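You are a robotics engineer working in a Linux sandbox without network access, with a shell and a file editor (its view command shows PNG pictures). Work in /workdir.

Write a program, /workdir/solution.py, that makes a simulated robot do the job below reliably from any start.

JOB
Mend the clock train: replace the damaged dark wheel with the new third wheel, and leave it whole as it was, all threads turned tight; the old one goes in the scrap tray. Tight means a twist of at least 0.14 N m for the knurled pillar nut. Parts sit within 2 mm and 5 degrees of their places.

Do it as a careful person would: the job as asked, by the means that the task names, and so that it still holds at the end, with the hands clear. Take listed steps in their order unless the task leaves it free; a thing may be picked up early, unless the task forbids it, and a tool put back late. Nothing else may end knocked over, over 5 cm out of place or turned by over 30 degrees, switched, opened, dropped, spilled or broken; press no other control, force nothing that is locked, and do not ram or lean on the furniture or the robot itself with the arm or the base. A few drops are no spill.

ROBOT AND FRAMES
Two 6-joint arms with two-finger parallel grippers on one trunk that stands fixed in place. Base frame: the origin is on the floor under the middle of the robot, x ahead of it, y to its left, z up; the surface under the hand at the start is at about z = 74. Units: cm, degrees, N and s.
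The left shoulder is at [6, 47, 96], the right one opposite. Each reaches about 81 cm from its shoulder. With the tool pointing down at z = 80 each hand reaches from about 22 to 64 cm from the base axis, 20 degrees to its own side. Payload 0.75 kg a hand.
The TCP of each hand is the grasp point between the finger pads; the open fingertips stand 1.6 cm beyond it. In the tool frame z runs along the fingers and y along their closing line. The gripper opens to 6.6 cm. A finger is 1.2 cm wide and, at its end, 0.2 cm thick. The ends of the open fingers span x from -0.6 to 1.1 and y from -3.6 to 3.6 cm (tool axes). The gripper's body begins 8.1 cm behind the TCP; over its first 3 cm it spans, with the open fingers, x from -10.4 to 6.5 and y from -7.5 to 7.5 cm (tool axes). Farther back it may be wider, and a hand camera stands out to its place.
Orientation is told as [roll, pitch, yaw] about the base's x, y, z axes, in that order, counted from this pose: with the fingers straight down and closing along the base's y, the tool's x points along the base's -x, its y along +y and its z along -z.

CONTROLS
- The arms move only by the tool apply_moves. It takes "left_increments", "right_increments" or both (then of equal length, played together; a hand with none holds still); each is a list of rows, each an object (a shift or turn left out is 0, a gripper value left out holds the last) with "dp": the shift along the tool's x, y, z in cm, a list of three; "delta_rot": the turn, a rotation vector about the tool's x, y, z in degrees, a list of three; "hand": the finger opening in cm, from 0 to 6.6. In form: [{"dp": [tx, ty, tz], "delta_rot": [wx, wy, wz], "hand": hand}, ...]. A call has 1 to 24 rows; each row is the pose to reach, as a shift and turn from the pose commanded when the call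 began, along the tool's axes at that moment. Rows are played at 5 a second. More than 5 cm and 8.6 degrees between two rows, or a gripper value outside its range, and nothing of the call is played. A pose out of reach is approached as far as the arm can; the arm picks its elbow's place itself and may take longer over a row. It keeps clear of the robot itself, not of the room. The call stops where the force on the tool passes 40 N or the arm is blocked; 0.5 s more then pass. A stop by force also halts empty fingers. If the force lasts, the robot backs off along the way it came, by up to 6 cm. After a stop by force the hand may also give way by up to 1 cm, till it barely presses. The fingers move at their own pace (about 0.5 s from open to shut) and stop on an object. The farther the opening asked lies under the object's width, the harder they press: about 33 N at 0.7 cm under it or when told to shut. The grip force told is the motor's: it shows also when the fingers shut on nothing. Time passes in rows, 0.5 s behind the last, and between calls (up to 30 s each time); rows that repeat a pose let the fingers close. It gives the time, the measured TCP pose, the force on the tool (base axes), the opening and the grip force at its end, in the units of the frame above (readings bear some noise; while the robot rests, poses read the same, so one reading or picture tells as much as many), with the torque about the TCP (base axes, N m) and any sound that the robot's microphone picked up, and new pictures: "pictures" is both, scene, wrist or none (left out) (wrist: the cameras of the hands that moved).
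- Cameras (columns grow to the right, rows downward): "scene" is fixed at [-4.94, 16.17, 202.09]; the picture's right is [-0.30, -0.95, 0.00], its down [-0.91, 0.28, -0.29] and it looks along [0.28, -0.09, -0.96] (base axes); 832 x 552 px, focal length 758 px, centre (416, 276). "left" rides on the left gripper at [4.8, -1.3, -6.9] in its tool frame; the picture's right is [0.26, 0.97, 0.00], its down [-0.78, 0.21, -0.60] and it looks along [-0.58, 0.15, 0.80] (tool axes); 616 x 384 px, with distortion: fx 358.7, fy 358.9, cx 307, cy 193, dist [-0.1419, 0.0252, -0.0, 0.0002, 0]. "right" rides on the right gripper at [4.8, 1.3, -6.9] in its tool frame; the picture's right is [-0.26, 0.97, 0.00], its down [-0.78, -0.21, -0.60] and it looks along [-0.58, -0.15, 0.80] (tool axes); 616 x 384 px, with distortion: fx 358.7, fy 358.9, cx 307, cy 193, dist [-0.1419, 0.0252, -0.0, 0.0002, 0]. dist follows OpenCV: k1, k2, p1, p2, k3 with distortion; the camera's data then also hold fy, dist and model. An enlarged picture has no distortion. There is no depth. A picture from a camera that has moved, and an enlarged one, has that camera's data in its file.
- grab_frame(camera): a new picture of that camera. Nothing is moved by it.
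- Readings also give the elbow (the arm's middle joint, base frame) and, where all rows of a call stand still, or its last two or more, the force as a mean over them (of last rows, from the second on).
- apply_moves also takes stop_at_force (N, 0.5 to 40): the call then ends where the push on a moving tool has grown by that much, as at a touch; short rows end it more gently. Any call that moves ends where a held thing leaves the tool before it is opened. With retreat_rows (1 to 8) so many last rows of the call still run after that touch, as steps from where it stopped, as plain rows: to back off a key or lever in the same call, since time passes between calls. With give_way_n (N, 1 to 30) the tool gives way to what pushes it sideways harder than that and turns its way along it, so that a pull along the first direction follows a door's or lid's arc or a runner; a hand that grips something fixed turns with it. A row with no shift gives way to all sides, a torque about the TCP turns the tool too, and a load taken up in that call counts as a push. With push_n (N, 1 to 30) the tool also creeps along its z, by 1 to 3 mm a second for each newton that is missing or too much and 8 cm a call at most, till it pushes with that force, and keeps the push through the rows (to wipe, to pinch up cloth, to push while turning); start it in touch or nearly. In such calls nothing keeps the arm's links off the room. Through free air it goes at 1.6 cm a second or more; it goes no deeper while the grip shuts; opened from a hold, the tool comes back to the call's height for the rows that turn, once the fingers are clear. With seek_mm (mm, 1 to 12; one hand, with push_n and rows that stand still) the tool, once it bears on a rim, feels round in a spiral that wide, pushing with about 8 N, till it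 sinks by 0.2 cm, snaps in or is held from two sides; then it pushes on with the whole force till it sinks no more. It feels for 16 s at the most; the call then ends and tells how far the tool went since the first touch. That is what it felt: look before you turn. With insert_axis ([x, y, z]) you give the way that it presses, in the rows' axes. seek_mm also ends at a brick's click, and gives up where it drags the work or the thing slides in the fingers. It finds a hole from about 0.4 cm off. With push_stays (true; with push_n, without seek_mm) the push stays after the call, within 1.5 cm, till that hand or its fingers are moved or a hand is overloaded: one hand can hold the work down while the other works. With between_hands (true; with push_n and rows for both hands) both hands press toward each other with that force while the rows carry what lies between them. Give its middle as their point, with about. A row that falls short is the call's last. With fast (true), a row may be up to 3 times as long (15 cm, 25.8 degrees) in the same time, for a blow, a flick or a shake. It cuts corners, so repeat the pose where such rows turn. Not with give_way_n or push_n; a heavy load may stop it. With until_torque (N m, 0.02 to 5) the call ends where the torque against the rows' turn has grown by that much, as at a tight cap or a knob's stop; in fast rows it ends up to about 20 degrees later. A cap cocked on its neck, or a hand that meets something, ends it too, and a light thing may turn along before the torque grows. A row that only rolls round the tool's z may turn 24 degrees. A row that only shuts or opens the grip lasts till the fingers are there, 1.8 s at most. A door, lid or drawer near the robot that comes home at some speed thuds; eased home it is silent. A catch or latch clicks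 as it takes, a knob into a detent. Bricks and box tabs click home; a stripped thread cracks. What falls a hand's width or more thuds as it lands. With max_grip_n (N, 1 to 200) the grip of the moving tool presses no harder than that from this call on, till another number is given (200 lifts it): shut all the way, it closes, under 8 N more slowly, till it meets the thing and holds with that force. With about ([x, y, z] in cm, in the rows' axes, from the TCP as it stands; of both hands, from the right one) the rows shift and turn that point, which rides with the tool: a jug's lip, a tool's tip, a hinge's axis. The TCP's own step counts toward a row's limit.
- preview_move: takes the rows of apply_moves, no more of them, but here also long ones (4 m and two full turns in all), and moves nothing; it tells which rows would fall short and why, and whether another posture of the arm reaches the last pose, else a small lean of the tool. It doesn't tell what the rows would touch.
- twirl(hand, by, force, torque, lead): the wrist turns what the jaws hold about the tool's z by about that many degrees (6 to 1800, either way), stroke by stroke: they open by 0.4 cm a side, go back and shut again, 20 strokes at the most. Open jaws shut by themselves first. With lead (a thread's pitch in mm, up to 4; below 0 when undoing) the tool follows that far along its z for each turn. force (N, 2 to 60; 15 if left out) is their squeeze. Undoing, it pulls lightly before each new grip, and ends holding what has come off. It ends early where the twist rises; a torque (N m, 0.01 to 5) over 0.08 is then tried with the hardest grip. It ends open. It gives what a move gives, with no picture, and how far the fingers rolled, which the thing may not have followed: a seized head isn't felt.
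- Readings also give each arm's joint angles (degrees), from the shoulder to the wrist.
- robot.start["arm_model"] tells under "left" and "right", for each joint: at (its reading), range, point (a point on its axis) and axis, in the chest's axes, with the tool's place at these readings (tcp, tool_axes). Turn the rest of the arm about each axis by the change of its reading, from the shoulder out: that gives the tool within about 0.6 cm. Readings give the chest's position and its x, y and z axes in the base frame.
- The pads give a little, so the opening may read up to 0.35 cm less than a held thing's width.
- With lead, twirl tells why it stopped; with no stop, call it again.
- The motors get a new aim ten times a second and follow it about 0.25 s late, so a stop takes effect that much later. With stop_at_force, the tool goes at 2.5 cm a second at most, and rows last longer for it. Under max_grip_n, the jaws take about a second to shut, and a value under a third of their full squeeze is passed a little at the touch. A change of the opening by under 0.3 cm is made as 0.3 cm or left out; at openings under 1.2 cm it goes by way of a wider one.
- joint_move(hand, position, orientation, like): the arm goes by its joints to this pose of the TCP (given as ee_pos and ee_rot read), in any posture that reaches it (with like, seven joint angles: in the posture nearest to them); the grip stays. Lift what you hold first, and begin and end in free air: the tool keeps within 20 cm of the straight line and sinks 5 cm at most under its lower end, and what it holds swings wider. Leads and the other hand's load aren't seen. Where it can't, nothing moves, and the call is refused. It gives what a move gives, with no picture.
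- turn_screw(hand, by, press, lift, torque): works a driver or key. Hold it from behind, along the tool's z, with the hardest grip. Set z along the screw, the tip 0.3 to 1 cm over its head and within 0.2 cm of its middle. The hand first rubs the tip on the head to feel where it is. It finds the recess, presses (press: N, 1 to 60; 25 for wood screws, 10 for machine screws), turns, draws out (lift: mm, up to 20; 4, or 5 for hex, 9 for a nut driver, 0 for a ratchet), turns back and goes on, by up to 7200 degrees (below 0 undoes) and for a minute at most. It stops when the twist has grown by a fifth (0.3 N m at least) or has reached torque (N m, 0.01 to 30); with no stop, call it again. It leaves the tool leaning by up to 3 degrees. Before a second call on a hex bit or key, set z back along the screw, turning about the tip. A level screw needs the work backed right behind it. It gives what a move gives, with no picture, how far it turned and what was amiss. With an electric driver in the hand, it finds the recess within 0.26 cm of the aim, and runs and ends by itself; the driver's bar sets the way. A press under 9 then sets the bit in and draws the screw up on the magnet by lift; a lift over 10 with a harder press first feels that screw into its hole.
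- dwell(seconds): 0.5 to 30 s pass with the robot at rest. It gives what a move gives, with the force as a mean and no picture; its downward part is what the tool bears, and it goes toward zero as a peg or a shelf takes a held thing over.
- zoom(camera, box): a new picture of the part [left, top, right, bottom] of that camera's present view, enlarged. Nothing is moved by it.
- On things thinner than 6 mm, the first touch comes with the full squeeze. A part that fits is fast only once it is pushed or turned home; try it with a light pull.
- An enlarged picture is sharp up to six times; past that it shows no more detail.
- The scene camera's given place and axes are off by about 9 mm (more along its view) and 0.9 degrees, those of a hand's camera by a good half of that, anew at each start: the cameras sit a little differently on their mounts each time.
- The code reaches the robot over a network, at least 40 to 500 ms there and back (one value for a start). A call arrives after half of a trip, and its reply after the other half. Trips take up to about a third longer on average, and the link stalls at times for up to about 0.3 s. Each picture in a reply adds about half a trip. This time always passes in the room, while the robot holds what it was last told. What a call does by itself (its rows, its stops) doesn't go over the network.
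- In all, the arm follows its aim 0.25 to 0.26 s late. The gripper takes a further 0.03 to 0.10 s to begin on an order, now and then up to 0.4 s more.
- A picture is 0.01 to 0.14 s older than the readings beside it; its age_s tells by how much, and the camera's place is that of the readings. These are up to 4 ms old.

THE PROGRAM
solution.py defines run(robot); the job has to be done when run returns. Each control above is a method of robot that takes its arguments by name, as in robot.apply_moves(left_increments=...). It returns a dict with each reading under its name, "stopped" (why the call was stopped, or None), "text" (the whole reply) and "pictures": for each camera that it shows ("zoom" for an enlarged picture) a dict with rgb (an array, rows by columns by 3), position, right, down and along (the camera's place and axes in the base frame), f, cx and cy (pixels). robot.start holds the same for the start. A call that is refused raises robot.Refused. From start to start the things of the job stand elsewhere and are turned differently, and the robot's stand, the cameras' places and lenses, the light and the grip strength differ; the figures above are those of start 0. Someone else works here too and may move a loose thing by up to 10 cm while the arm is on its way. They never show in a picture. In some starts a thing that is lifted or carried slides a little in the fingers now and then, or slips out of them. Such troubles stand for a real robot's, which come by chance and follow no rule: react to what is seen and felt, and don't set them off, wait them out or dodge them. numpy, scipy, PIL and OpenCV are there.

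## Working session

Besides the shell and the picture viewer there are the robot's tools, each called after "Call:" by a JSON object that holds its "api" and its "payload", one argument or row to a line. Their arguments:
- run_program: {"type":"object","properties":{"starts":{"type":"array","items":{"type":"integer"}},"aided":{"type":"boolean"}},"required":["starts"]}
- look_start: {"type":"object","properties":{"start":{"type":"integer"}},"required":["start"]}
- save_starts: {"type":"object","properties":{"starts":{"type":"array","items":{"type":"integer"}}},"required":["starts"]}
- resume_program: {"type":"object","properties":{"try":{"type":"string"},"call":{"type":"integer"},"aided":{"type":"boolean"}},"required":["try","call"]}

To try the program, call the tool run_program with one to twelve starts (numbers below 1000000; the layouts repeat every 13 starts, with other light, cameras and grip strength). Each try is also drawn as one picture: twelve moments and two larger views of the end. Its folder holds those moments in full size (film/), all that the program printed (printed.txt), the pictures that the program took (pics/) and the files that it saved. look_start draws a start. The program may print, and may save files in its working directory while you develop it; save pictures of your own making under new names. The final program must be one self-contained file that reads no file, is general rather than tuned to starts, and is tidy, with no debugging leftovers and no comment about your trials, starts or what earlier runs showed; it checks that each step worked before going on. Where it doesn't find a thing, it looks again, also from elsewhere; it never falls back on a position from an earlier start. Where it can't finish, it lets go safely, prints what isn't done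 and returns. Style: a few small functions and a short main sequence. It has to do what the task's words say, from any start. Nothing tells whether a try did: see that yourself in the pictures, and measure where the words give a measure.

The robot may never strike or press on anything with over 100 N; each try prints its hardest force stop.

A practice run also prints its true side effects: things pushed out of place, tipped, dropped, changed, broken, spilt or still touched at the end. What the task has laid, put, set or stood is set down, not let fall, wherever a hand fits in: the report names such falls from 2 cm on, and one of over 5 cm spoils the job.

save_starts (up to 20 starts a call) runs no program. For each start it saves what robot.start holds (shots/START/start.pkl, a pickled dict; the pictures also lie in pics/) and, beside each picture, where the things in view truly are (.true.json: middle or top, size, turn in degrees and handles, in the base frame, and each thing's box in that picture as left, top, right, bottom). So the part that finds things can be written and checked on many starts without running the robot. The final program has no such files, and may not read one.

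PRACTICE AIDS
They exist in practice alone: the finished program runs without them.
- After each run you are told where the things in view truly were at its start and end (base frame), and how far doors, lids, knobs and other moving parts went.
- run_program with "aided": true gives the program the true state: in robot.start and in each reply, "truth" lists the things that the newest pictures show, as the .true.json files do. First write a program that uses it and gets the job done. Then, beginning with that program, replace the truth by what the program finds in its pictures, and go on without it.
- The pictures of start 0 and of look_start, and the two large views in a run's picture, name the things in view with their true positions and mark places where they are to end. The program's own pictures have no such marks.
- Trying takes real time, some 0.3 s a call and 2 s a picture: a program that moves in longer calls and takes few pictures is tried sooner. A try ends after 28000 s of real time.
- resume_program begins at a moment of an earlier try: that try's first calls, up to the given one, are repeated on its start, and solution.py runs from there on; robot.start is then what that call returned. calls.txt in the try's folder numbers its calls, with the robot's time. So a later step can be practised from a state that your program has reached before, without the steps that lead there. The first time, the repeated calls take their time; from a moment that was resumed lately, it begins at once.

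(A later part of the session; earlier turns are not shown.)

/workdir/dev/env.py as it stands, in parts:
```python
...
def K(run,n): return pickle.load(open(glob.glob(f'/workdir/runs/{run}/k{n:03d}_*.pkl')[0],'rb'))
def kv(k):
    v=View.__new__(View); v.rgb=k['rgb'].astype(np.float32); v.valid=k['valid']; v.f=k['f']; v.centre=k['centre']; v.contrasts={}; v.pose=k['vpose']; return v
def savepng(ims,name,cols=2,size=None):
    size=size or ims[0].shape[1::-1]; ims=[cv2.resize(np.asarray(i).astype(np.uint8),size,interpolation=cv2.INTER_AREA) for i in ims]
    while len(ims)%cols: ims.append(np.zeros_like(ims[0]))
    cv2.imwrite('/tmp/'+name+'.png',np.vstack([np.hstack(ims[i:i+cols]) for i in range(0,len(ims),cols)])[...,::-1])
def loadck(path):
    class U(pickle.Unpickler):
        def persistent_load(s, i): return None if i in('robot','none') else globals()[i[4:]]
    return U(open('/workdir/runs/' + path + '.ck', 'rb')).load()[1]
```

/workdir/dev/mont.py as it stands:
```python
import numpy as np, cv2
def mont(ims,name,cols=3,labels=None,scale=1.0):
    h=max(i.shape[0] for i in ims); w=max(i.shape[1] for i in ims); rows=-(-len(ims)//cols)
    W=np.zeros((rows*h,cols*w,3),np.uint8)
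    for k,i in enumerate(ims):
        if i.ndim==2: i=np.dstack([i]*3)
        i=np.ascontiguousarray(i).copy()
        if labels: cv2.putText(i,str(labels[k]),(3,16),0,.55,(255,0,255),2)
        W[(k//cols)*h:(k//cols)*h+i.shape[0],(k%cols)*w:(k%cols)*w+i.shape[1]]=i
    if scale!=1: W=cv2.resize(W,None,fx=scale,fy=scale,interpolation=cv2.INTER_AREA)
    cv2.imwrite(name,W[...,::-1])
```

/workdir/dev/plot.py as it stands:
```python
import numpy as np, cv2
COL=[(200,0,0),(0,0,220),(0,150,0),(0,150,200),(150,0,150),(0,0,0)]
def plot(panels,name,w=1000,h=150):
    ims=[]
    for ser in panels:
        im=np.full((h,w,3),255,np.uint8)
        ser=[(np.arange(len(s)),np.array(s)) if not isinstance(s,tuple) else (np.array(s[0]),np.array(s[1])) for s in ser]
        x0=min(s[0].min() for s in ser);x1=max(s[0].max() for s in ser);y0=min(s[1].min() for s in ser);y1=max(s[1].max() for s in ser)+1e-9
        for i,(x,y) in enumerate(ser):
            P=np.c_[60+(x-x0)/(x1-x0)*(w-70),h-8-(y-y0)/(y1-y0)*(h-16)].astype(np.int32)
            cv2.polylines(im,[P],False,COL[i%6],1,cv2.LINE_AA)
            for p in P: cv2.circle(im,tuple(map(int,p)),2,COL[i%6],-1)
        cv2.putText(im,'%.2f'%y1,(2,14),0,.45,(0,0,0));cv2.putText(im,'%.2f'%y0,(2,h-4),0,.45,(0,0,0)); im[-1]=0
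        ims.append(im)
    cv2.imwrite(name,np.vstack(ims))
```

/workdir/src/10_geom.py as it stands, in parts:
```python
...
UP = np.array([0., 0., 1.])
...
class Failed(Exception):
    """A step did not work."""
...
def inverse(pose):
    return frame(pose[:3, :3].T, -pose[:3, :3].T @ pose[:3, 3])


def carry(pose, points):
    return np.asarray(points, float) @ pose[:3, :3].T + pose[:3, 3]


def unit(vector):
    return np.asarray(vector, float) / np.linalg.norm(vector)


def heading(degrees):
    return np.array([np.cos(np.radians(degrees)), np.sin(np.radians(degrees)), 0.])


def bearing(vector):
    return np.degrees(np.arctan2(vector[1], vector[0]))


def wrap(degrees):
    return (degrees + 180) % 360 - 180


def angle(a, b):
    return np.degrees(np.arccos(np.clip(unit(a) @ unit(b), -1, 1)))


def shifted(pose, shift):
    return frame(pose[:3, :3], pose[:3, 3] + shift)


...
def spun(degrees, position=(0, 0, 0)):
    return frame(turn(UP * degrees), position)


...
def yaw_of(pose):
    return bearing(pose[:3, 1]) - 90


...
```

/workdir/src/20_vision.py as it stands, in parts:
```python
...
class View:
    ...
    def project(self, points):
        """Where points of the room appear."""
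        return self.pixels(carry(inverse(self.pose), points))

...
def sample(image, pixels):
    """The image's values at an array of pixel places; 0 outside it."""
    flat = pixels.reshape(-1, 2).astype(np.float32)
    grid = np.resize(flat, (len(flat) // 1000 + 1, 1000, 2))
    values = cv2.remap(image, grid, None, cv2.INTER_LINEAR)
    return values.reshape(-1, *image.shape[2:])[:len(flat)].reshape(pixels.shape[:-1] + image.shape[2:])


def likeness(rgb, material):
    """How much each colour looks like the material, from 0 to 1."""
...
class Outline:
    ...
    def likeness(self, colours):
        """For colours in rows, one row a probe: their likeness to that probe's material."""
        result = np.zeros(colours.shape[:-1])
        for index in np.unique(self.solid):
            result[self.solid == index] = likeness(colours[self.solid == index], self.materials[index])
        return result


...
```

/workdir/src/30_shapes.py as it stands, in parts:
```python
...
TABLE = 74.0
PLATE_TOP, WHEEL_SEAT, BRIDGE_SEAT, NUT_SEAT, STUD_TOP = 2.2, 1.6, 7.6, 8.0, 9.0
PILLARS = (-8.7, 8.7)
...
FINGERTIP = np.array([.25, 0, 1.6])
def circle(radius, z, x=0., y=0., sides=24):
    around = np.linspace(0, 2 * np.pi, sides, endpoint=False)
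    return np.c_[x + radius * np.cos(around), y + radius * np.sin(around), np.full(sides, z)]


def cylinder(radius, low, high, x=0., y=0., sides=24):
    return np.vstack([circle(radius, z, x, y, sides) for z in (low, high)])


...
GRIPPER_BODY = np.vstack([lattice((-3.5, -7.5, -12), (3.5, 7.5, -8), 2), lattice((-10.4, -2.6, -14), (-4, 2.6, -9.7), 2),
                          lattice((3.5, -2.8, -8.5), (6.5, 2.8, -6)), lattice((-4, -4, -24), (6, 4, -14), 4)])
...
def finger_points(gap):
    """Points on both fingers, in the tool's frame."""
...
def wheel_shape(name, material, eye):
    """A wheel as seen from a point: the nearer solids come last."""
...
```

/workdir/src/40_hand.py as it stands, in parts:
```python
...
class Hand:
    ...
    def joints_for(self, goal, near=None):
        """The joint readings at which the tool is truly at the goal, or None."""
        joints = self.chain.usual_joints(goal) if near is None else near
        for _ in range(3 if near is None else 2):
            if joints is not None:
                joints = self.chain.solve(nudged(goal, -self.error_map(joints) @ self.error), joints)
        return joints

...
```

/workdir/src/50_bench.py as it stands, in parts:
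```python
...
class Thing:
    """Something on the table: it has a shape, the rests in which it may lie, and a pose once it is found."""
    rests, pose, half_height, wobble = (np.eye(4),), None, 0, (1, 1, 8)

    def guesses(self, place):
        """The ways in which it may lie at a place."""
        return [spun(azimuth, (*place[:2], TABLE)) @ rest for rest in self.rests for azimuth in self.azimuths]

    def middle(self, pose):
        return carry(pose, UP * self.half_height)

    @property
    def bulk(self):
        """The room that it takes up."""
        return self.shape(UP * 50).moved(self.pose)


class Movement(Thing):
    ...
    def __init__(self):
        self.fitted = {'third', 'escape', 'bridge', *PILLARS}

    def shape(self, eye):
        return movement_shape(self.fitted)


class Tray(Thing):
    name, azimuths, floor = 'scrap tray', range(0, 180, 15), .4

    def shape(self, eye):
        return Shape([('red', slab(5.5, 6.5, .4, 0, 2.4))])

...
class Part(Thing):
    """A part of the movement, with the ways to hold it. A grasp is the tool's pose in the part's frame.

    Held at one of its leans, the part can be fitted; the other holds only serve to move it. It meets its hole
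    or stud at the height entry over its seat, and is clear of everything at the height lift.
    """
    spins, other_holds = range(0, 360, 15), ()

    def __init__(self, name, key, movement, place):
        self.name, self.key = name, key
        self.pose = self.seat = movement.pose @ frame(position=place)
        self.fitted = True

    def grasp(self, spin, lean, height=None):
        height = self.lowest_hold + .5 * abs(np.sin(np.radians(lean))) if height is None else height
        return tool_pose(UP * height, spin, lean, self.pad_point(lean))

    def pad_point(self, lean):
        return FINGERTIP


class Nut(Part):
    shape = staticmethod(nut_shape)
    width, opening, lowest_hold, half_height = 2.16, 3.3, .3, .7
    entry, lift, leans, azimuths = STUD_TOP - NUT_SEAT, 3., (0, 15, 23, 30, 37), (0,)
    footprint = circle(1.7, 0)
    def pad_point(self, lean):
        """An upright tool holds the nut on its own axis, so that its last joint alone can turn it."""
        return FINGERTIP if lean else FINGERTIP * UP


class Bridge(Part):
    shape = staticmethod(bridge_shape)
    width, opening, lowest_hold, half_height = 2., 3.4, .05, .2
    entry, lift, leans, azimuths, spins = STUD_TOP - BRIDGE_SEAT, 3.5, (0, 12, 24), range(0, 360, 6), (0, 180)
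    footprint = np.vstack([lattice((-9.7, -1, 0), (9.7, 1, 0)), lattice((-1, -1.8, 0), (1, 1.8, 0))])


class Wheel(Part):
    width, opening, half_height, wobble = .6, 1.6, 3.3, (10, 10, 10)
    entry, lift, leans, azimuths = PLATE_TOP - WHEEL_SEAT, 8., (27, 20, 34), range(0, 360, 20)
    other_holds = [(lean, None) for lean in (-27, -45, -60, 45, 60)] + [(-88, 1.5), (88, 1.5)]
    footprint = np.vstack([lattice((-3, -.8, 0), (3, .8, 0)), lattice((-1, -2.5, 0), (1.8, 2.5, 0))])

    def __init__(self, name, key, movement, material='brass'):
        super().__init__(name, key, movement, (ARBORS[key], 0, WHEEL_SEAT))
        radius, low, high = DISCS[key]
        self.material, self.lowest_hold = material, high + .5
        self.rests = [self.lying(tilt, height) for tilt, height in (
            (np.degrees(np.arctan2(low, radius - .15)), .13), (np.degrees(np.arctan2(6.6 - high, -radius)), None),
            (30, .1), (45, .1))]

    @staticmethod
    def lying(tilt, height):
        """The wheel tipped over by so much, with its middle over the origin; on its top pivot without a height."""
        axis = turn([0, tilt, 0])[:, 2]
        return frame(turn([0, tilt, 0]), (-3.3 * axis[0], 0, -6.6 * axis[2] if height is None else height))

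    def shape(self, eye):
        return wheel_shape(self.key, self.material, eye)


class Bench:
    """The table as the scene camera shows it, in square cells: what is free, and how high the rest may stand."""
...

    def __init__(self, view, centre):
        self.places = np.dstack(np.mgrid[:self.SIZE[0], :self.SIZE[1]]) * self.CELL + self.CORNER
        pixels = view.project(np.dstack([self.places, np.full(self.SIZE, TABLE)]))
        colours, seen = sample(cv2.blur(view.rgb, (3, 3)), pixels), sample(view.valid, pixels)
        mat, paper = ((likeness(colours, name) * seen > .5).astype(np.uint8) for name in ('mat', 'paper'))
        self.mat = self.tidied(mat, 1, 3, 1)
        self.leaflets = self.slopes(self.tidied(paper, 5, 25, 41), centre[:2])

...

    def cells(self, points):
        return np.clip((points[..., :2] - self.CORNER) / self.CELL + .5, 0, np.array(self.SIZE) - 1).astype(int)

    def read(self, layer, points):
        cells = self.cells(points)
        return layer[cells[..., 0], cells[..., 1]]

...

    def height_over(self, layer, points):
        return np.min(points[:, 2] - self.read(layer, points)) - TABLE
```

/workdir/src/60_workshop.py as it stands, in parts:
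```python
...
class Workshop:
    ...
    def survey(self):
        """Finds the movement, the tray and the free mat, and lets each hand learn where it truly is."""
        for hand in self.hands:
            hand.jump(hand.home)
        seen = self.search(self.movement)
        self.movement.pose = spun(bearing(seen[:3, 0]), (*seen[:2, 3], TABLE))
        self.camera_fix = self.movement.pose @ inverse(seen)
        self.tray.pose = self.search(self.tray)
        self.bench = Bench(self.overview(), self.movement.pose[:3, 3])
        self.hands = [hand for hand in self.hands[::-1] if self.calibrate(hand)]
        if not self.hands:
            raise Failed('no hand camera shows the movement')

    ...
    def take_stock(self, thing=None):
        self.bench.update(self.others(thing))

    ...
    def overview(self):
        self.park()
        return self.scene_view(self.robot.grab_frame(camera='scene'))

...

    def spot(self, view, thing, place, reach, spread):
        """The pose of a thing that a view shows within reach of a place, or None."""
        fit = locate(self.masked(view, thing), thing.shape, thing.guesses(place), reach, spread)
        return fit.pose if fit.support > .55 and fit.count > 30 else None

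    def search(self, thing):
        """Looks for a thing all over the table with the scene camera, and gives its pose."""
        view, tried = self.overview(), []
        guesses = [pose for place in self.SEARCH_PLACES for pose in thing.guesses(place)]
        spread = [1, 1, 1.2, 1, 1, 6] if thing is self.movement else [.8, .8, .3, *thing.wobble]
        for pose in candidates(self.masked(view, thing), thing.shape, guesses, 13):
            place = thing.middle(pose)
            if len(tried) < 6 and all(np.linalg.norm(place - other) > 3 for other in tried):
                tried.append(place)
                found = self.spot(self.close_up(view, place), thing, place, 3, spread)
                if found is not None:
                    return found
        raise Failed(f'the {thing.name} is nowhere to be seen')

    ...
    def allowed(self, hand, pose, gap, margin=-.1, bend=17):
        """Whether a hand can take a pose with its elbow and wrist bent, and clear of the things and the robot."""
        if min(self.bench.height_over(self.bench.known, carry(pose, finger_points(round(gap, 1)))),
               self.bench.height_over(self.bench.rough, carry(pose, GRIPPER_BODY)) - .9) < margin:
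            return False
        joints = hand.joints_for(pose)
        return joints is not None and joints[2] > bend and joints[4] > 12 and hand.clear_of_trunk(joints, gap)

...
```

```bash
cd /workdir
python3 - <<'E'
p='/workdir/src/50_bench.py'; s=open(p).read()
s=s.replace('''    rests, pose, half_height, wobble = (np.eye(4),), None, 0, (1, 1, 8)
''','''    rests, pose, half_height, wobble, feet = (np.eye(4),), None, 0, (1, 1, 8), np.zeros((1, 3))
''')
s=s.replace('''    @property
    def bulk(self):
        """The room that it takes up."""''','''    def grounded(self, pose, eye):
        """The pose slid along the line of sight till the thing touches the table."""
        sight_line = self.middle(pose) - eye
        return shifted(pose, sight_line * (TABLE - carry(pose, self.feet)[:, 2].min()) / sight_line[2])

    @property
    def bulk(self):
        """The room that it takes up."""''')
s=s.replace('''        self.material, self.lowest_hold = material, high + .5
''','''        self.material, self.lowest_hold = material, high + .5
        self.feet = np.vstack([circle(.15, 0), cylinder(radius, low, high), UP * 6.6])
''')
open(p,'w').write(s)
p='/workdir/src/60_workshop.py'; s=open(p).read()
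s=s.replace('''    def spot(self, view, thing, place, reach, spread):
        """The pose of a thing that a view shows within reach of a place, or None."""
''','''    def spot(self, view, thing, place, reach):
        """The pose of a thing that a view shows within reach of a place, or None."""
        spread = [1, 1, 1.2, 1, 1, 6] if thing is self.movement else [.8, .8, .6, *thing.wobble]
''')
s=s.replace('''        return fit.pose if fit.support > .55 and fit.count > 30 else None
''','''        if fit.support < .5 or fit.count < 30:
            return None
        return fit.pose if thing is self.movement else thing.grounded(fit.pose, view.pose[:3, 3])
''')
s=s.replace('''        spread = [1, 1, 1.2, 1, 1, 6] if thing is self.movement else [.8, .8, .3, *thing.wobble]
''','')
s=s.replace("thing, place, 3, spread)","thing, place, 3)")
open(p,'w').write(s)
E
cat > src/70_plan.py <<'E'


# ---------------------------------------------------------------- planning
# A hold is (its effort, hand, lean, height): one way to have a part in the fingers, whatever the spin.

HOVER = 4.


def effort(hand, poses):
    """How awkward a tool pose, or each of several, is for an arm; infinite out of its reach."""
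    slack = hand.chain.slack(poses)
    twist = wrap(bearing(poses[..., :3, 1].T) - 90 - bearing((poses[..., :3, 3] - hand.chain.shoulder).T))
    lean, roll = np.degrees([np.arccos(-poses[..., 2, 2].clip(-1, 1)), np.arcsin(np.abs(poses[..., 2, 1]).clip(0, 1))])
    return np.where(slack > .5, lean / 40 + (twist / 110) ** 2 + roll / 15 + np.maximum(0, 4 - slack) / 3, np.inf)


def workable(shop, hand, pose, part, rise):
    """Whether a hand can come down on a part from so high."""
    return shop.allowed(hand, pose, part.opening) and shop.allowed(hand, shifted(pose, UP * rise), part.opening, bend=14)


def sweep(shop, hand, nut, lean):
    """The first and the last spin of the widest stroke that a hand can give a nut on its stud."""
    outward = bearing(carry(inverse(nut.seat), hand.chain.shoulder)) + 180
    runs = [[outward]]
    for spin in outward + np.arange(-160, 161, 10):
        if workable(shop, hand, nut.seat @ nut.grasp(spin, lean), nut, 2):
            runs[-1].append(spin)
        else:
            runs.append([spin + 10])
    widest = max(runs, key=len)
    return widest[min(1, len(widest) - 1)], widest[-1]


def seat_poses(shop, hand, part, hold):
    """The tool poses that put a held part on its seat, each with its effort, the easiest first."""
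    shop.take_stock(part)
    poses = np.array([part.seat @ spun(spin) @ inverse(hold) for spin in part.seat_spins])
    efforts = effort(hand, poses) + part.blindness(poses)
    for index in np.argsort(efforts):
        if efforts[index] < np.inf and workable(shop, hand, poses[index], part, part.lift):
            yield efforts[index], poses[index]


def fitting_holds(shop, part):
    """The holds in which a part can be taken from its seat or put on it."""
    holds = []
    for hand in shop.hands:
        for rank, lean in enumerate(part.leans):
            if isinstance(part, Nut):
                shop.take_stock(part)
                first, last = sweep(shop, hand, part, lean)
                efforts = [600 / (last - first) + lean / 15] if last - first > 55 else []
            else:
                efforts = [next(seat_poses(shop, hand, part, inverse(part.grasp(spin, lean))), [np.inf])[0] + rank / 2
                           for spin in part.spins[:2]]
            holds += [(min(efforts), hand, lean, None)] if min(efforts, default=np.inf) < np.inf else []
    if not holds:
        raise Failed(f'the seat of the {part.name} is out of reach')
    return sorted(holds, key=lambda hold: hold[0])


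def grasps(shop, part, holds):
    """The hands and grasps, of those holds, with which a part can be taken where it is, the easiest first."""
    options = [(extra, hand, part.grasp(spin, lean, height)) for extra, hand, lean, height in holds for spin in part.spins]
    efforts = [extra + effort(hand, part.pose @ grasp) for extra, hand, grasp in options]
    for index in np.argsort(efforts):
        _, hand, grasp = options[index]
        shop.take_stock(part) if efforts[index] < np.inf else None
        if efforts[index] < np.inf and workable(shop, hand, part.pose @ grasp, part, part.lift if part.fitted else HOVER):
            yield hand, grasp


def resting_pose(shop, hand, part, hold, holds=None):
    """Where a held part is best laid: on the mat, so that one of the holds can take it again, or else in the tray."""
    shop.take_stock(part)
    bench, centre = shop.bench, shop.movement.pose
    places = bench.places[::6, ::6][bench.room[::6, ::6] > 1] if holds else shop.tray.pose[None, :2, 3]
    places = np.c_[places, np.full(len(places), TABLE + (0 if holds else shop.tray.floor))]
    lying = []
    for azimuth in bearing(centre[:3, 0]) + np.arange(0, 360, 15):
        free = bench.read(bench.room, places[:, None] + carry(spun(azimuth), part.footprint)).min(1) > .6
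        lying += [spun(azimuth, place) @ part.rests[0] for place in (places[free] if holds else places)]
    lying = np.reshape(lying, (-1, 4, 4))
    again = [(extra, other, part.grasp(spin, lean, height)) for extra, other, lean, height in holds or () for spin in (0, 180)]
    retakes = np.array([extra + effort(other, lying @ grasp) for extra, other, grasp in again] or [np.zeros(len(lying))])
    levelled = [spun(spin - yaw_of(inverse(hold))) for spin in (0, 180)]
    efforts = np.array([effort(hand, lying @ level @ inverse(hold)) for level in levelled]) + retakes.min(0)
    efforts += np.linalg.norm(lying[:, :2, 3] - centre[:2, 3], axis=1) / 40
    for way, index in zip(*np.unravel_index(np.argsort(efforts, axis=None)[:1200], efforts.shape)):
        pose = lying[index] @ levelled[way]
        if efforts[way, index] < np.inf and workable(shop, hand, pose @ inverse(hold), part, HOVER):
            _, other, grasp = again[retakes[:, index].argmin()] if holds else (0, None, None)
            if not holds or workable(shop, other, lying[index] @ grasp, part, HOVER):
                return pose
    return None
E
python3 - <<'E'
p='/workdir/src/50_bench.py'; s=open(p).read()
s=s.replace("    spins, other_holds = range(0, 360, 15), ()\n","    spins = seat_spins = range(0, 360, 15)\n    other_holds = ()\n")
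s=s.replace('''    def pad_point(self, lean):
        return FINGERTIP

''','''    def pad_point(self, lean):
        return FINGERTIP

    def blindness(self, poses):
        """How badly the camera would make the part out over its seat, from each of the tool poses."""
        return 0

''')
s=s.replace('''    entry, lift, leans, azimuths, spins = STUD_TOP - BRIDGE_SEAT, 3.5, (0, 12, 24), range(0, 360, 6), (0, 180)
''','''    entry, lift, leans, azimuths = STUD_TOP - BRIDGE_SEAT, 3.5, (0, 12, 24), range(0, 360, 6)
    spins, seat_spins = (0, 180), (0,)
''')
s=s.replace('''    def shape(self, eye):
        return wheel_shape(self.key, self.material, eye)
''','''    def shape(self, eye):
        return wheel_shape(self.key, self.material, eye)

    def blindness(self, poses):
        """Seen along the train, it has brass behind it."""
        return 1.5 * (poses[:, :3, 1] @ self.seat[:3, 1]) ** 4
''')
open(p,'w').write(s)
E
cat > dev/mock.py <<'E'
exec(open('/workdir/dev/env.py').read())
def load(s):
    w,new=loadck(('014' if s==2 else '015')+f'_start{s}/found'); m=w.movement
    pose=new.pose; new=Wheel('new','third',m); new.fitted=False; new.pose=new.grounded(pose,new.middle(pose)+UP*100)
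    w.tray.pose=spun(bearing(w.tray.pose[:3,0]),(*w.tray.pose[:2,3],74))
    nuts=[Nut('nut%d'%i,x,m,(x,0,NUT_SEAT)) for i,x in enumerate(PILLARS)]
    w.parts=[*nuts,Bridge('bridge','bridge',m,(0,0,BRIDGE_SEAT)),Wheel('escape','escape',m),Wheel('dark','third',m,'dark'),new]
    return w
def desc(h,T): return f"{h.side[0]} yaw{wrap(yaw_of(T)-bearing(T[:3,3]-h.chain.shoulder)):.0f} lean{np.degrees(np.arctan2(T[:3,2]@heading(yaw_of(T)),-T[2,2])):.0f} roll{np.degrees(np.arcsin(T[2,1])):.0f} sl{h.chain.slack(T):.0f}"
def show(w):
    w.take_stock(); b=w.bench
    im=np.dstack([b.known*20,(b.room>0)*120+b.known*20,(b.leaflets>0)*120+b.known*20]).clip(0,255)[60:300,100:460][::-1,::-1]
    return im
if __name__=='__main__':
  ims=[]
  for s in [int(a) for a in sys.argv[1:]] or range(13):
    w=load(s); t=time.time(); out=[]
    for p in w.parts[:5]:
        holds=fitting_holds(w,p); keep=None if p.name=='dark' else holds
        for h,g in grasps(w,p,holds):
            P=resting_pose(w,h,p,inverse(g),keep)
            if P is not None: break
        else: out.append(p.name+' FAIL'); continue
        sw=''
        if isinstance(p,Nut): a,b=sweep(w,h,p,holds[0][2]); sw=f' sweep{b-a:.0f}'
        out.append(f"{p.name}: {desc(h,p.pose@g)}{sw} -> {desc(h,P@g)[2:]}"); p.pose,p.fitted=P,False
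    p=w.parts[5]; holds=fitting_holds(w,p)
    for k in range(3):
        r=next(grasps(w,p,holds),None)
        if r: out.append(f"new: {desc(r[0],p.pose@r[1])} seat {desc(r[0],next(seat_poses(w,r[0],p,inverse(r[1])))[1])}"); break
        anyh=[(0,h,l,z) for h in w.hands for l,z in [(l,None) for l in p.leans]+p.other_holds]
        for h,g in grasps(w,p,anyh):
            P=resting_pose(w,h,p,inverse(g),holds)
            if P is not None: break
        else: out.append('new FAIL'); break
        out.append(f"stage: {desc(h,p.pose@g)} own{angle(g[:3,2],-UP):.0f} -> {desc(h,P@g)[2:]}"); p.pose=P
    ims.append(show(w)); print(s,round(time.time()-t),' | '.join(out if len(sys.argv)>1 else [o for o in out if o.startswith(('new','stage')) or 'FAIL' in o or ('sweep' in o and 'sweep320' not in o)]))
  savepng(ims,'a',4)
E
python3 dev/mock.py
```

```text
0 4 stage: l yaw12 lean3 roll-3 sl24 own60 -> yaw-91 lean-0 roll0 sl24 | new: l yaw87 lean-33 roll-0 sl22 seat l yaw41 lean27 roll0 sl11
1 3 new: r yaw-141 lean-33 roll-4 sl10 seat r yaw-40 lean27 roll0 sl9
2 22 nut0: r yaw6 lean37 roll0 sl6 sweep80 -> yaw-16 lean37 roll0 sl15 | escape FAIL | stage: l yaw-87 lean-29 roll-0 sl4 own88 -> yaw-171 lean-28 roll0 sl6 | new: r yaw-111 lean-33 roll-0 sl23 seat r yaw8 lean27 roll0 sl15
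3 2 nut0: r yaw5 lean37 roll0 sl8 sweep100 -> yaw-19 lean37 roll0 sl16 | new: r yaw-152 lean-33 roll-1 sl4 seat r yaw-54 lean27 roll0 sl12
4 3 new: l yaw91 lean-33 roll-23 sl23 seat l yaw38 lean27 roll0 sl12
5 3 new: l yaw66 lean-34 roll-4 sl17 seat l yaw31 lean27 roll0 sl2
6 3 new: r yaw-132 lean-33 roll7 sl2 seat r yaw-42 lean27 roll0 sl9
7 6 nut0: r yaw7 lean23 roll0 sl4 sweep120 -> yaw-16 lean23 roll0 sl15 | new: r yaw127 lean-35 roll-6 sl10 seat r yaw-52 lean27 roll0 sl13
8 4 nut0: r yaw6 lean23 roll0 sl6 sweep120 -> yaw-5 lean23 roll0 sl16 | stage: r yaw-68 lean-0 roll2 sl21 own60 -> yaw80 lean-0 roll0 sl23 | new: r yaw-98 lean-33 roll-0 sl23 seat r yaw-54 lean27 roll0 sl14
9 30 nut0: r yaw5 lean30 roll0 sl8 sweep140 -> yaw17 lean30 roll0 sl14 | escape FAIL | new: r yaw165 lean-34 roll6 sl22 seat r yaw127 lean27 roll0 sl3
10 6 nut0: r yaw4 lean37 roll0 sl7 sweep100 -> yaw-19 lean37 roll0 sl15 | stage: r yaw-6 lean28 roll-3 sl6 own88 -> yaw22 lean28 roll-0 sl28 | new: r yaw20 lean-33 roll-0 sl6 seat r yaw-55 lean27 roll0 sl10
11 3 new: l yaw-98 lean-2 roll-1 sl4 seat l yaw37 lean27 roll0 sl11
12 3 stage: l yaw34 lean1 roll2 sl6 own60 -> yaw16 lean0 roll0 sl31 | new: l yaw16 lean-33 roll0 sl19 seat l yaw39 lean27 roll0 sl11
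```

View /tmp/a.png

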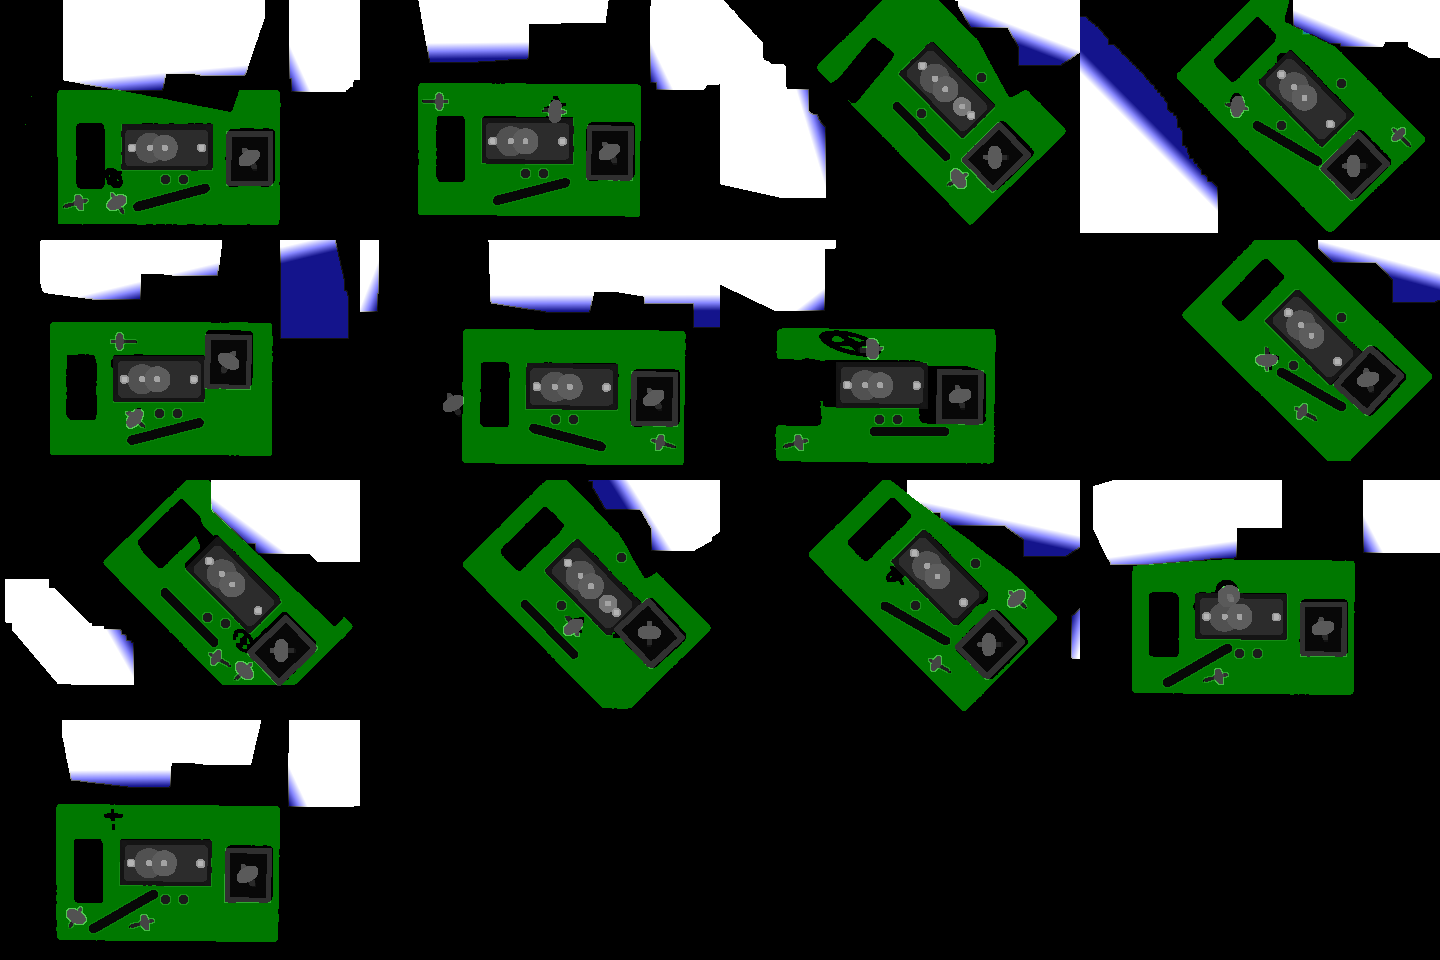

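```bash
cd /workdir; python3 - <<'E'
p='/workdir/src/50_bench.py'; s=open(p).read()
a=s.index("    def __init__(self, view, centre):"); b=s.index("    def cells(self, points):")
s=s[:a]+'''    def __init__(self, view, movement):
        self.places = np.dstack(np.mgrid[:self.SIZE[0], :self.SIZE[1]]) * self.CELL + self.CORNER
        pixels = view.project(np.dstack([self.places, np.full(self.SIZE, TABLE)]))
        colours, seen = sample(view.rgb, pixels), sample(view.valid, pixels)
        mat, paper = (likeness(colours, name) * seen > .5 for name in ('mat', 'paper'))
        offsets, away = self.places - movement[:2, 3], movement[:2, 1] * np.sign(movement[:2, 1] @ movement[:2, 3])
        self.mat = self.closed(mat, 3)
        self.leaflets = self.slopes(self.closed(paper & (offsets @ away > 6), 5), offsets)

    @staticmethod
    def closed(mask, size):
        return cv2.morphologyEx(mask.astype(np.uint8), cv2.MORPH_CLOSE, np.ones((size, size), np.uint8))

    def slopes(self, paper, offsets):
        """Each large sheet of paper is taken for a leaflet that rises steeply from its edge nearest the movement."""
        heights = np.zeros(self.SIZE)
        for contour in cv2.findContours(paper, cv2.RETR_EXTERNAL, cv2.CHAIN_APPROX_SIMPLE)[0]:
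            if cv2.contourArea(contour) * self.CELL ** 2 > 150:
                inside = self.closed(cv2.fillPoly(np.zeros_like(paper), [contour], 1), 41) > 0
                nearest = offsets[inside][np.linalg.norm(offsets[inside], axis=1).argmin()]
                heights[inside] = np.clip(2.9 * (offsets[inside] - nearest) @ unit(nearest), 1, 28)
        return heights

'''+s[b:]
open(p,'w').write(s)
p='/workdir/src/60_workshop.py'; s=open(p).read()
s=s.replace("Bench(self.overview(), self.movement.pose[:3, 3])","Bench(self.overview(), self.movement.pose)")
open(p,'w').write(s)
p='/workdir/dev/mock.py'; s=open(p).read()
s=s.replace("    pose=new.pose;","    w.bench=Bench(kv(K(('014' if s==2 else '015')+f'_start{s}',6 if s==9 else 5)),m.pose)\n    pose=new.pose;")
open(p,'w').write(s)
p='/workdir/src/70_plan.py'; s=open(p).read()
s=s.replace("[:1200]","[:6000]")
open(p,'w').write(s)
E
cat > /tmp/a.py <<'E'
__name__='x'; exec(open('/workdir/dev/mock.py').read())
ims=[]
for s in range(13):
    w=load(s); b=w.bench; v=kv(K(('014' if s==2 else '015')+f'_start{s}',6 if s==9 else 5))
    im=sample(v.rgb,v.project(np.dstack([b.places,np.full(b.SIZE,74)])))
    m=b.leaflets>0; im[m]=im[m]*.5+np.c_[b.leaflets[m]*4.5,0*b.leaflets[m],120+0*b.leaflets[m]]
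    ims.append(im[60:340,60:480][::-1,::-1])
savepng(ims,'a',5,(294,196))
E
python3 /tmp/a.py; python3 dev/mock.py 2 9 | cut -c1-700; python3 /tmp/a.py
```

```text
2 15 nut0: r yaw6 lean37 roll0 sl6 sweep80 -> yaw-16 lean37 roll0 sl15 | nut1: r yaw-6 lean0 roll0 sl10 sweep320 -> yaw-1 lean0 roll0 sl7 | bridge: r yaw7 lean12 roll0 sl6 -> yaw-5 lean12 roll0 sl9 | escape FAIL | dark: r yaw8 lean27 roll0 sl15 -> yaw49 lean-33 roll-0 sl14 | stage: l yaw89 lean-14 roll0 sl5 own45 -> yaw155 lean-15 roll0 sl4 | new: r yaw33 lean-33 roll0 sl5 seat r yaw8 lean27 roll0 sl15
9 29 nut0: r yaw5 lean30 roll0 sl8 sweep140 -> yaw-5 lean30 roll0 sl9 | nut1: r yaw7 lean0 roll0 sl15 sweep320 -> yaw-3 lean0 roll0 sl5 | bridge: r yaw6 lean0 roll0 sl6 -> yaw-10 lean0 roll0 sl6 | escape FAIL | dark: r yaw127 lean27 roll0 sl3 -> yaw-75 lean-33 roll-0 sl20 | new: r yaw165 lean-34 roll6 sl22 seat r yaw127 lean27 roll0 sl3
```

View /tmp/a.png

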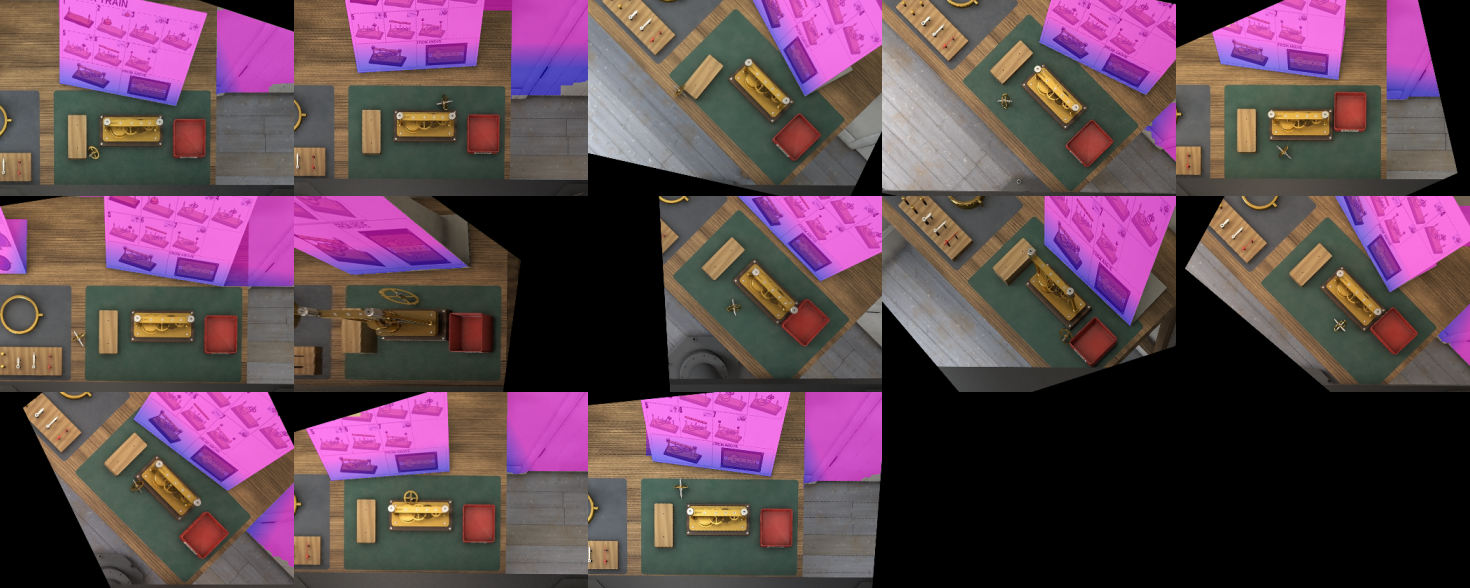

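```bash
cd /workdir; cat > /tmp/a.py <<'E'
__name__='x'; exec(open('/workdir/dev/mock.py').read())
for s in (2,9):
    w=load(s); 
    for p in w.parts[:3]: p.fitted=False; p.pose=shifted(p.pose,[0,200,0])
    p=w.parts[3]; h=w.hands[-1]; w.take_stock(p); b=w.bench; o=[]
    for spin in range(0,360,30):
        T=p.seat@p.grasp(spin,27); j=h.joints_for(T); j2=h.joints_for(shifted(T,UP*8))
        o.append(f"{desc(h,T).split()[1]} f{b.height_over(b.known,carry(T,finger_points(1.6))):.1f} b{b.height_over(b.rough,carry(T,GRIPPER_BODY)):.1f} {'-' if j is None else j[[2,4]].round()} {'-' if j2 is None else j2[[2,4]].round()}")
    print(s,o)
E
python3 /tmp/a.py
```

```text
2 ['yaw-172 f1.2 b2.5 - -', 'yaw-142 f-0.1 b3.9 - -', 'yaw-112 f0.5 b6.4 [47. 91.] [ 40. 102.]', 'yaw-82 f1.2 b8.0 [70. 70.] [65. 80.]', 'yaw-52 f-0.3 b7.2 [86. 49.] [82. 59.]', 'yaw-22 f-0.2 b6.4 [97. 31.] [92. 42.]', 'yaw8 f1.5 b6.4 [99. 25.] [95. 38.]', 'yaw38 f-0.6 b6.4 [92. 39.] [88. 50.]', 'yaw69 f0.2 b7.2 [79. 59.] [74. 69.]', 'yaw99 f1.2 b7.0 [60. 80.] [54. 90.]', 'yaw128 f0.5 b6.4 - -', 'yaw158 f0.2 b3.9 - -']
9 ['yaw-174 f1.2 b2.5 - -', 'yaw-144 f-0.1 b3.9 [55. 97.] [ 49. 108.]', 'yaw-114 f0.4 b6.4 [70. 82.] [65. 92.]', 'yaw-84 f1.2 b6.5 [86. 64.] [82. 74.]', 'yaw-54 f0.0 b7.2 [100.  45.] [96. 55.]', 'yaw-24 f-0.2 b6.4 [109.  27.] [105.  39.]', 'yaw7 f1.2 b6.4 [112.  20.] [107.  34.]', 'yaw37 f-0.6 b6.4 [106.  35.] [102.  46.]', 'yaw67 f0.2 b7.2 [94. 54.] [90. 64.]', 'yaw97 f1.2 b7.8 [79. 73.] [74. 83.]', 'yaw127 f0.2 b6.4 [63. 90.] [ 57. 100.]', 'yaw157 f0.2 b3.9 [ 50. 102.] [ 43. 113.]']
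```

```bash
cd /workdir; python3 - <<'E'
p='/workdir/src/50_bench.py'; s=open(p).read()
a=s.index("    def height_over(self")
s=s[:a]+'''    def height_over(self, layer, points):
        return np.min(points[..., 2] - self.read(layer, points), -1) - TABLE

    def clearance(self, poses, gap):
        """How high the gripper stands over what is under it, at a pose or at each of several."""
        fingers = self.height_over(self.known, carry(poses, finger_points(round(gap, 1))))
        return np.minimum(fingers, self.height_over(self.rough, carry(poses, GRIPPER_BODY)) - .9)
'''
open(p,'w').write(s)
p='/workdir/src/10_geom.py'; s=open(p).read()
s=s.replace('''    return np.asarray(points, float) @ pose[:3, :3].T + pose[:3, 3]''','''    """Where points of a frame are when it has a pose, or each of several."""
    moved = np.asarray(points, float) @ np.swapaxes(pose[..., :3, :3], -1, -2)
    return moved + (pose[:, None, :3, 3] if pose.ndim == 3 else pose[:3, 3])''')
open(p,'w').write(s)
p='/workdir/src/60_workshop.py'; s=open(p).read()
a=s.index("        if min(self.bench.height_over(self.bench.known"); b=s.index("        return joints is not None and joints[2] > bend")
s=s[:a]+"        joints = hand.joints_for(pose) if self.bench.clearance(pose, gap) > margin else None\n"+s[b:]
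open(p,'w').write(s)
p='/workdir/src/70_plan.py'; s=open(p).read()
a=s.index("def grasps(shop")
s=s[:a]+'''def grasps(shop, part, pose, holds, spins):
    """Each hold and grasp with which a part can be taken from a pose, the easiest first."""
    options = [(hold, part.grasp(spin, *hold[2:])) for hold in holds for spin in spins]
    efforts = [hold[0] + effort(hold[1], pose @ grasp) for hold, grasp in options]
    for index in np.argsort(efforts):
        hold, grasp = options[index]
        shop.take_stock(part)
        if efforts[index] < np.inf and workable(shop, hold[1], pose @ grasp, part, part.lift if pose is part.seat else HOVER):
            yield hold, grasp


def lying_poses(shop, part, in_tray):
    """All poses in which a part could be laid in the tray, or on free mat."""
    bench, poses = shop.bench, []
    places = bench.places[::6, ::6][bench.room[::6, ::6] > 1]
    for azimuth in bearing(shop.movement.pose[:3, 0]) + np.arange(0, 360, 15):
        outline = carry(spun(azimuth), part.footprint)[:, :2]
        free = places[bench.read(bench.room, places[:, None] + outline).min(1) > .6]
        spots = [carry(shop.tray.pose, UP * shop.tray.floor)] if in_tray else [(*place, TABLE) for place in free]
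        poses += [spun(azimuth, spot) @ part.rests[0] for spot in spots]
    return np.reshape(poses, (-1, 4, 4))


def resting_pose(shop, hand, part, grasp, holds):
    """Where a hand best lays a part: on the mat, for one of the holds to take it again; without any, in the tray."""
    shop.take_stock(part)
    lying = lying_poses(shop, part, not holds)
    poses = np.concatenate([lying @ spun(half - yaw_of(grasp)) for half in (0, 180)])
    efforts = effort(hand, poses @ grasp) + np.linalg.norm((poses - shop.movement.pose)[:, :2, 3], axis=1) / 40
    if holds:
        efforts += np.tile(np.min([extra + effort(other, lying @ part.grasp(half, lean, height))
                                   for extra, other, lean, height in holds for half in (0, 180)], 0), 2)
    order = np.argsort(efforts)[:np.isfinite(efforts).sum()]
    for batch in np.array_split(order, len(order) // 200 + 1):
        for index in batch[shop.bench.clearance(poses[batch] @ grasp, part.opening) > -.1][:12]:
            if workable(shop, hand, poses[index] @ grasp, part, HOVER) and (
                    not holds or any(grasps(shop, part, lying[index % len(lying)], holds, (0, 180)))):
                return poses[index]
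    return None


def first_move(shop, part, holds, next_holds):
    """A hand and grasp, of the holds, with which a part can be taken and then laid for the next holds; or None."""
    useless = []
    for hold, grasp in grasps(shop, part, part.pose, holds, part.spins):
        if hold not in useless and resting_pose(shop, hold[1], part, grasp, next_holds) is not None:
            return hold[1], grasp
        useless.append(hold)
    return None
'''
s=s.replace('''    for index in np.argsort(efforts):
        hold, grasp = options[index]
        shop.take_stock(part)
''','''    for index in np.argsort(efforts):
        hold, grasp = options[index]
''')
s=s.replace('''    useless = []
''','''    shop.take_stock(part)
    useless = []
''')
open(p,'w').write(s)
p='/workdir/dev/mock.py'; s=open(p).read()
s=s.replace('''        for h,g in grasps(w,p,holds):
            P=resting_pose(w,h,p,inverse(g),keep)
            if P is not None: break
        else: out.append(p.name+' FAIL'); continue
''','''        r=first_move(w,p,holds,keep)
        if r is None: out.append(p.name+' FAIL'); continue
        h,g=r; P=resting_pose(w,h,p,g,keep)
''')
s=s.replace("r=next(grasps(w,p,holds),None)\n","w.take_stock(p); r=next(grasps(w,p,p.pose,holds,p.spins),None); r=r and (r[0][1],r[1])\n")
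s=s.replace('''        for h,g in grasps(w,p,anyh):
            P=resting_pose(w,h,p,inverse(g),holds)
            if P is not None: break
        else: out.append('new FAIL'); break
''','''        r=first_move(w,p,anyh,holds)
        if r is None: out.append('new FAIL'); break
        h,g=r; P=resting_pose(w,h,p,g,holds)
''')
s=s.replace("o.startswith(('new','stage')) or 'FAIL' in o or ('sweep' in o and 'sweep320' not in o)","o.startswith(('new','stage','esc')) or 'FAIL' in o")
s=s.replace("yaw{","y{").replace("lean{","l{").replace("roll{","r{")
open(p,'w').write(s)
p='/workdir/src/50_bench.py'; s=open(p).read()
s=s.replace("8., (27, 20, 34)","8., (27, 34, 20)")
open(p,'w').write(s)
E
python3 dev/mock.py
```

```text
0 4 escape: l y-3 l27 r0 sl11 -> y-23 l-43 r-0 sl17 | stage: l y12 l3 r-3 sl24 own60 -> y-106 l-0 r0 sl24 | new: l y72 l-33 r-0 sl19 seat l y41 l27 r0 sl11
1 3 escape: l y-4 l27 r0 sl10 -> y-61 l-43 r-0 sl3 | new: r y-141 l-33 r-4 sl10 seat r y-40 l27 r0 sl9
2 3 escape: r y8 l34 r0 sl20 -> y4 l-36 r-0 sl6 | stage: l y89 l1 r0 sl6 own60 -> y-75 l0 r0 sl2 | new: r y-172 l-33 r0 sl5 seat r y-53 l27 r0 sl10
3 2 escape: r y6 l27 r0 sl19 -> y24 l-43 r-0 sl8 | new: r y-152 l-33 r-1 sl4 seat r y-54 l27 r0 sl12
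4 3 escape: l y-6 l27 r0 sl12 -> y124 l-43 r-0 sl14 | new: l y99 l-27 r-10 sl22 seat l y38 l34 r0 sl13
5 4 escape: r y-17 l27 r0 sl23 -> y29 l-43 r0 sl21 | new: l y67 l-27 r-4 sl19 seat l y31 l34 r0 sl4
6 4 escape: l y-4 l27 r0 sl12 -> y-12 l-43 r-0 sl5 | new: r y-132 l-33 r7 sl2 seat r y-42 l27 r0 sl9
7 3 escape: r y9 l27 r0 sl19 -> y-157 l-43 r-0 sl25 | new: r y127 l-35 r-6 sl10 seat r y-52 l27 r0 sl13
8 3 escape: r y-69 l34 r0 sl15 -> y2 l-36 r0 sl7 | stage: r y-68 l-0 r2 sl21 own60 -> y-133 l-0 r0 sl16 | new: r y46 l-33 r-0 sl7 seat r y-54 l27 r0 sl14
9 3 escape: r y67 l34 r0 sl16 -> y-4 l-36 r0 sl7 | new: r y165 l-34 r6 sl22 seat r y-54 l27 r0 sl14
10 3 escape: r y6 l34 r0 sl20 -> y3 l-36 r-0 sl7 | stage: r y-6 l28 r-3 sl6 own88 -> y-106 l28 r-0 sl11 | new: r y-101 l-33 r-0 sl16 seat r y-55 l27 r0 sl10
11 4 escape: l y-6 l27 r0 sl11 -> y145 l-43 r-0 sl4 | new: l y-98 l-2 r-1 sl4 seat l y37 l27 r0 sl11
12 4 escape: l y-4 l27 r0 sl11 -> y-61 l-43 r-0 sl3 | stage: l y34 l1 r2 sl6 own60 -> y-0 l0 r0 sl32 | new: l y-0 l-33 r0 sl20 seat l y39 l27 r0 sl11
```

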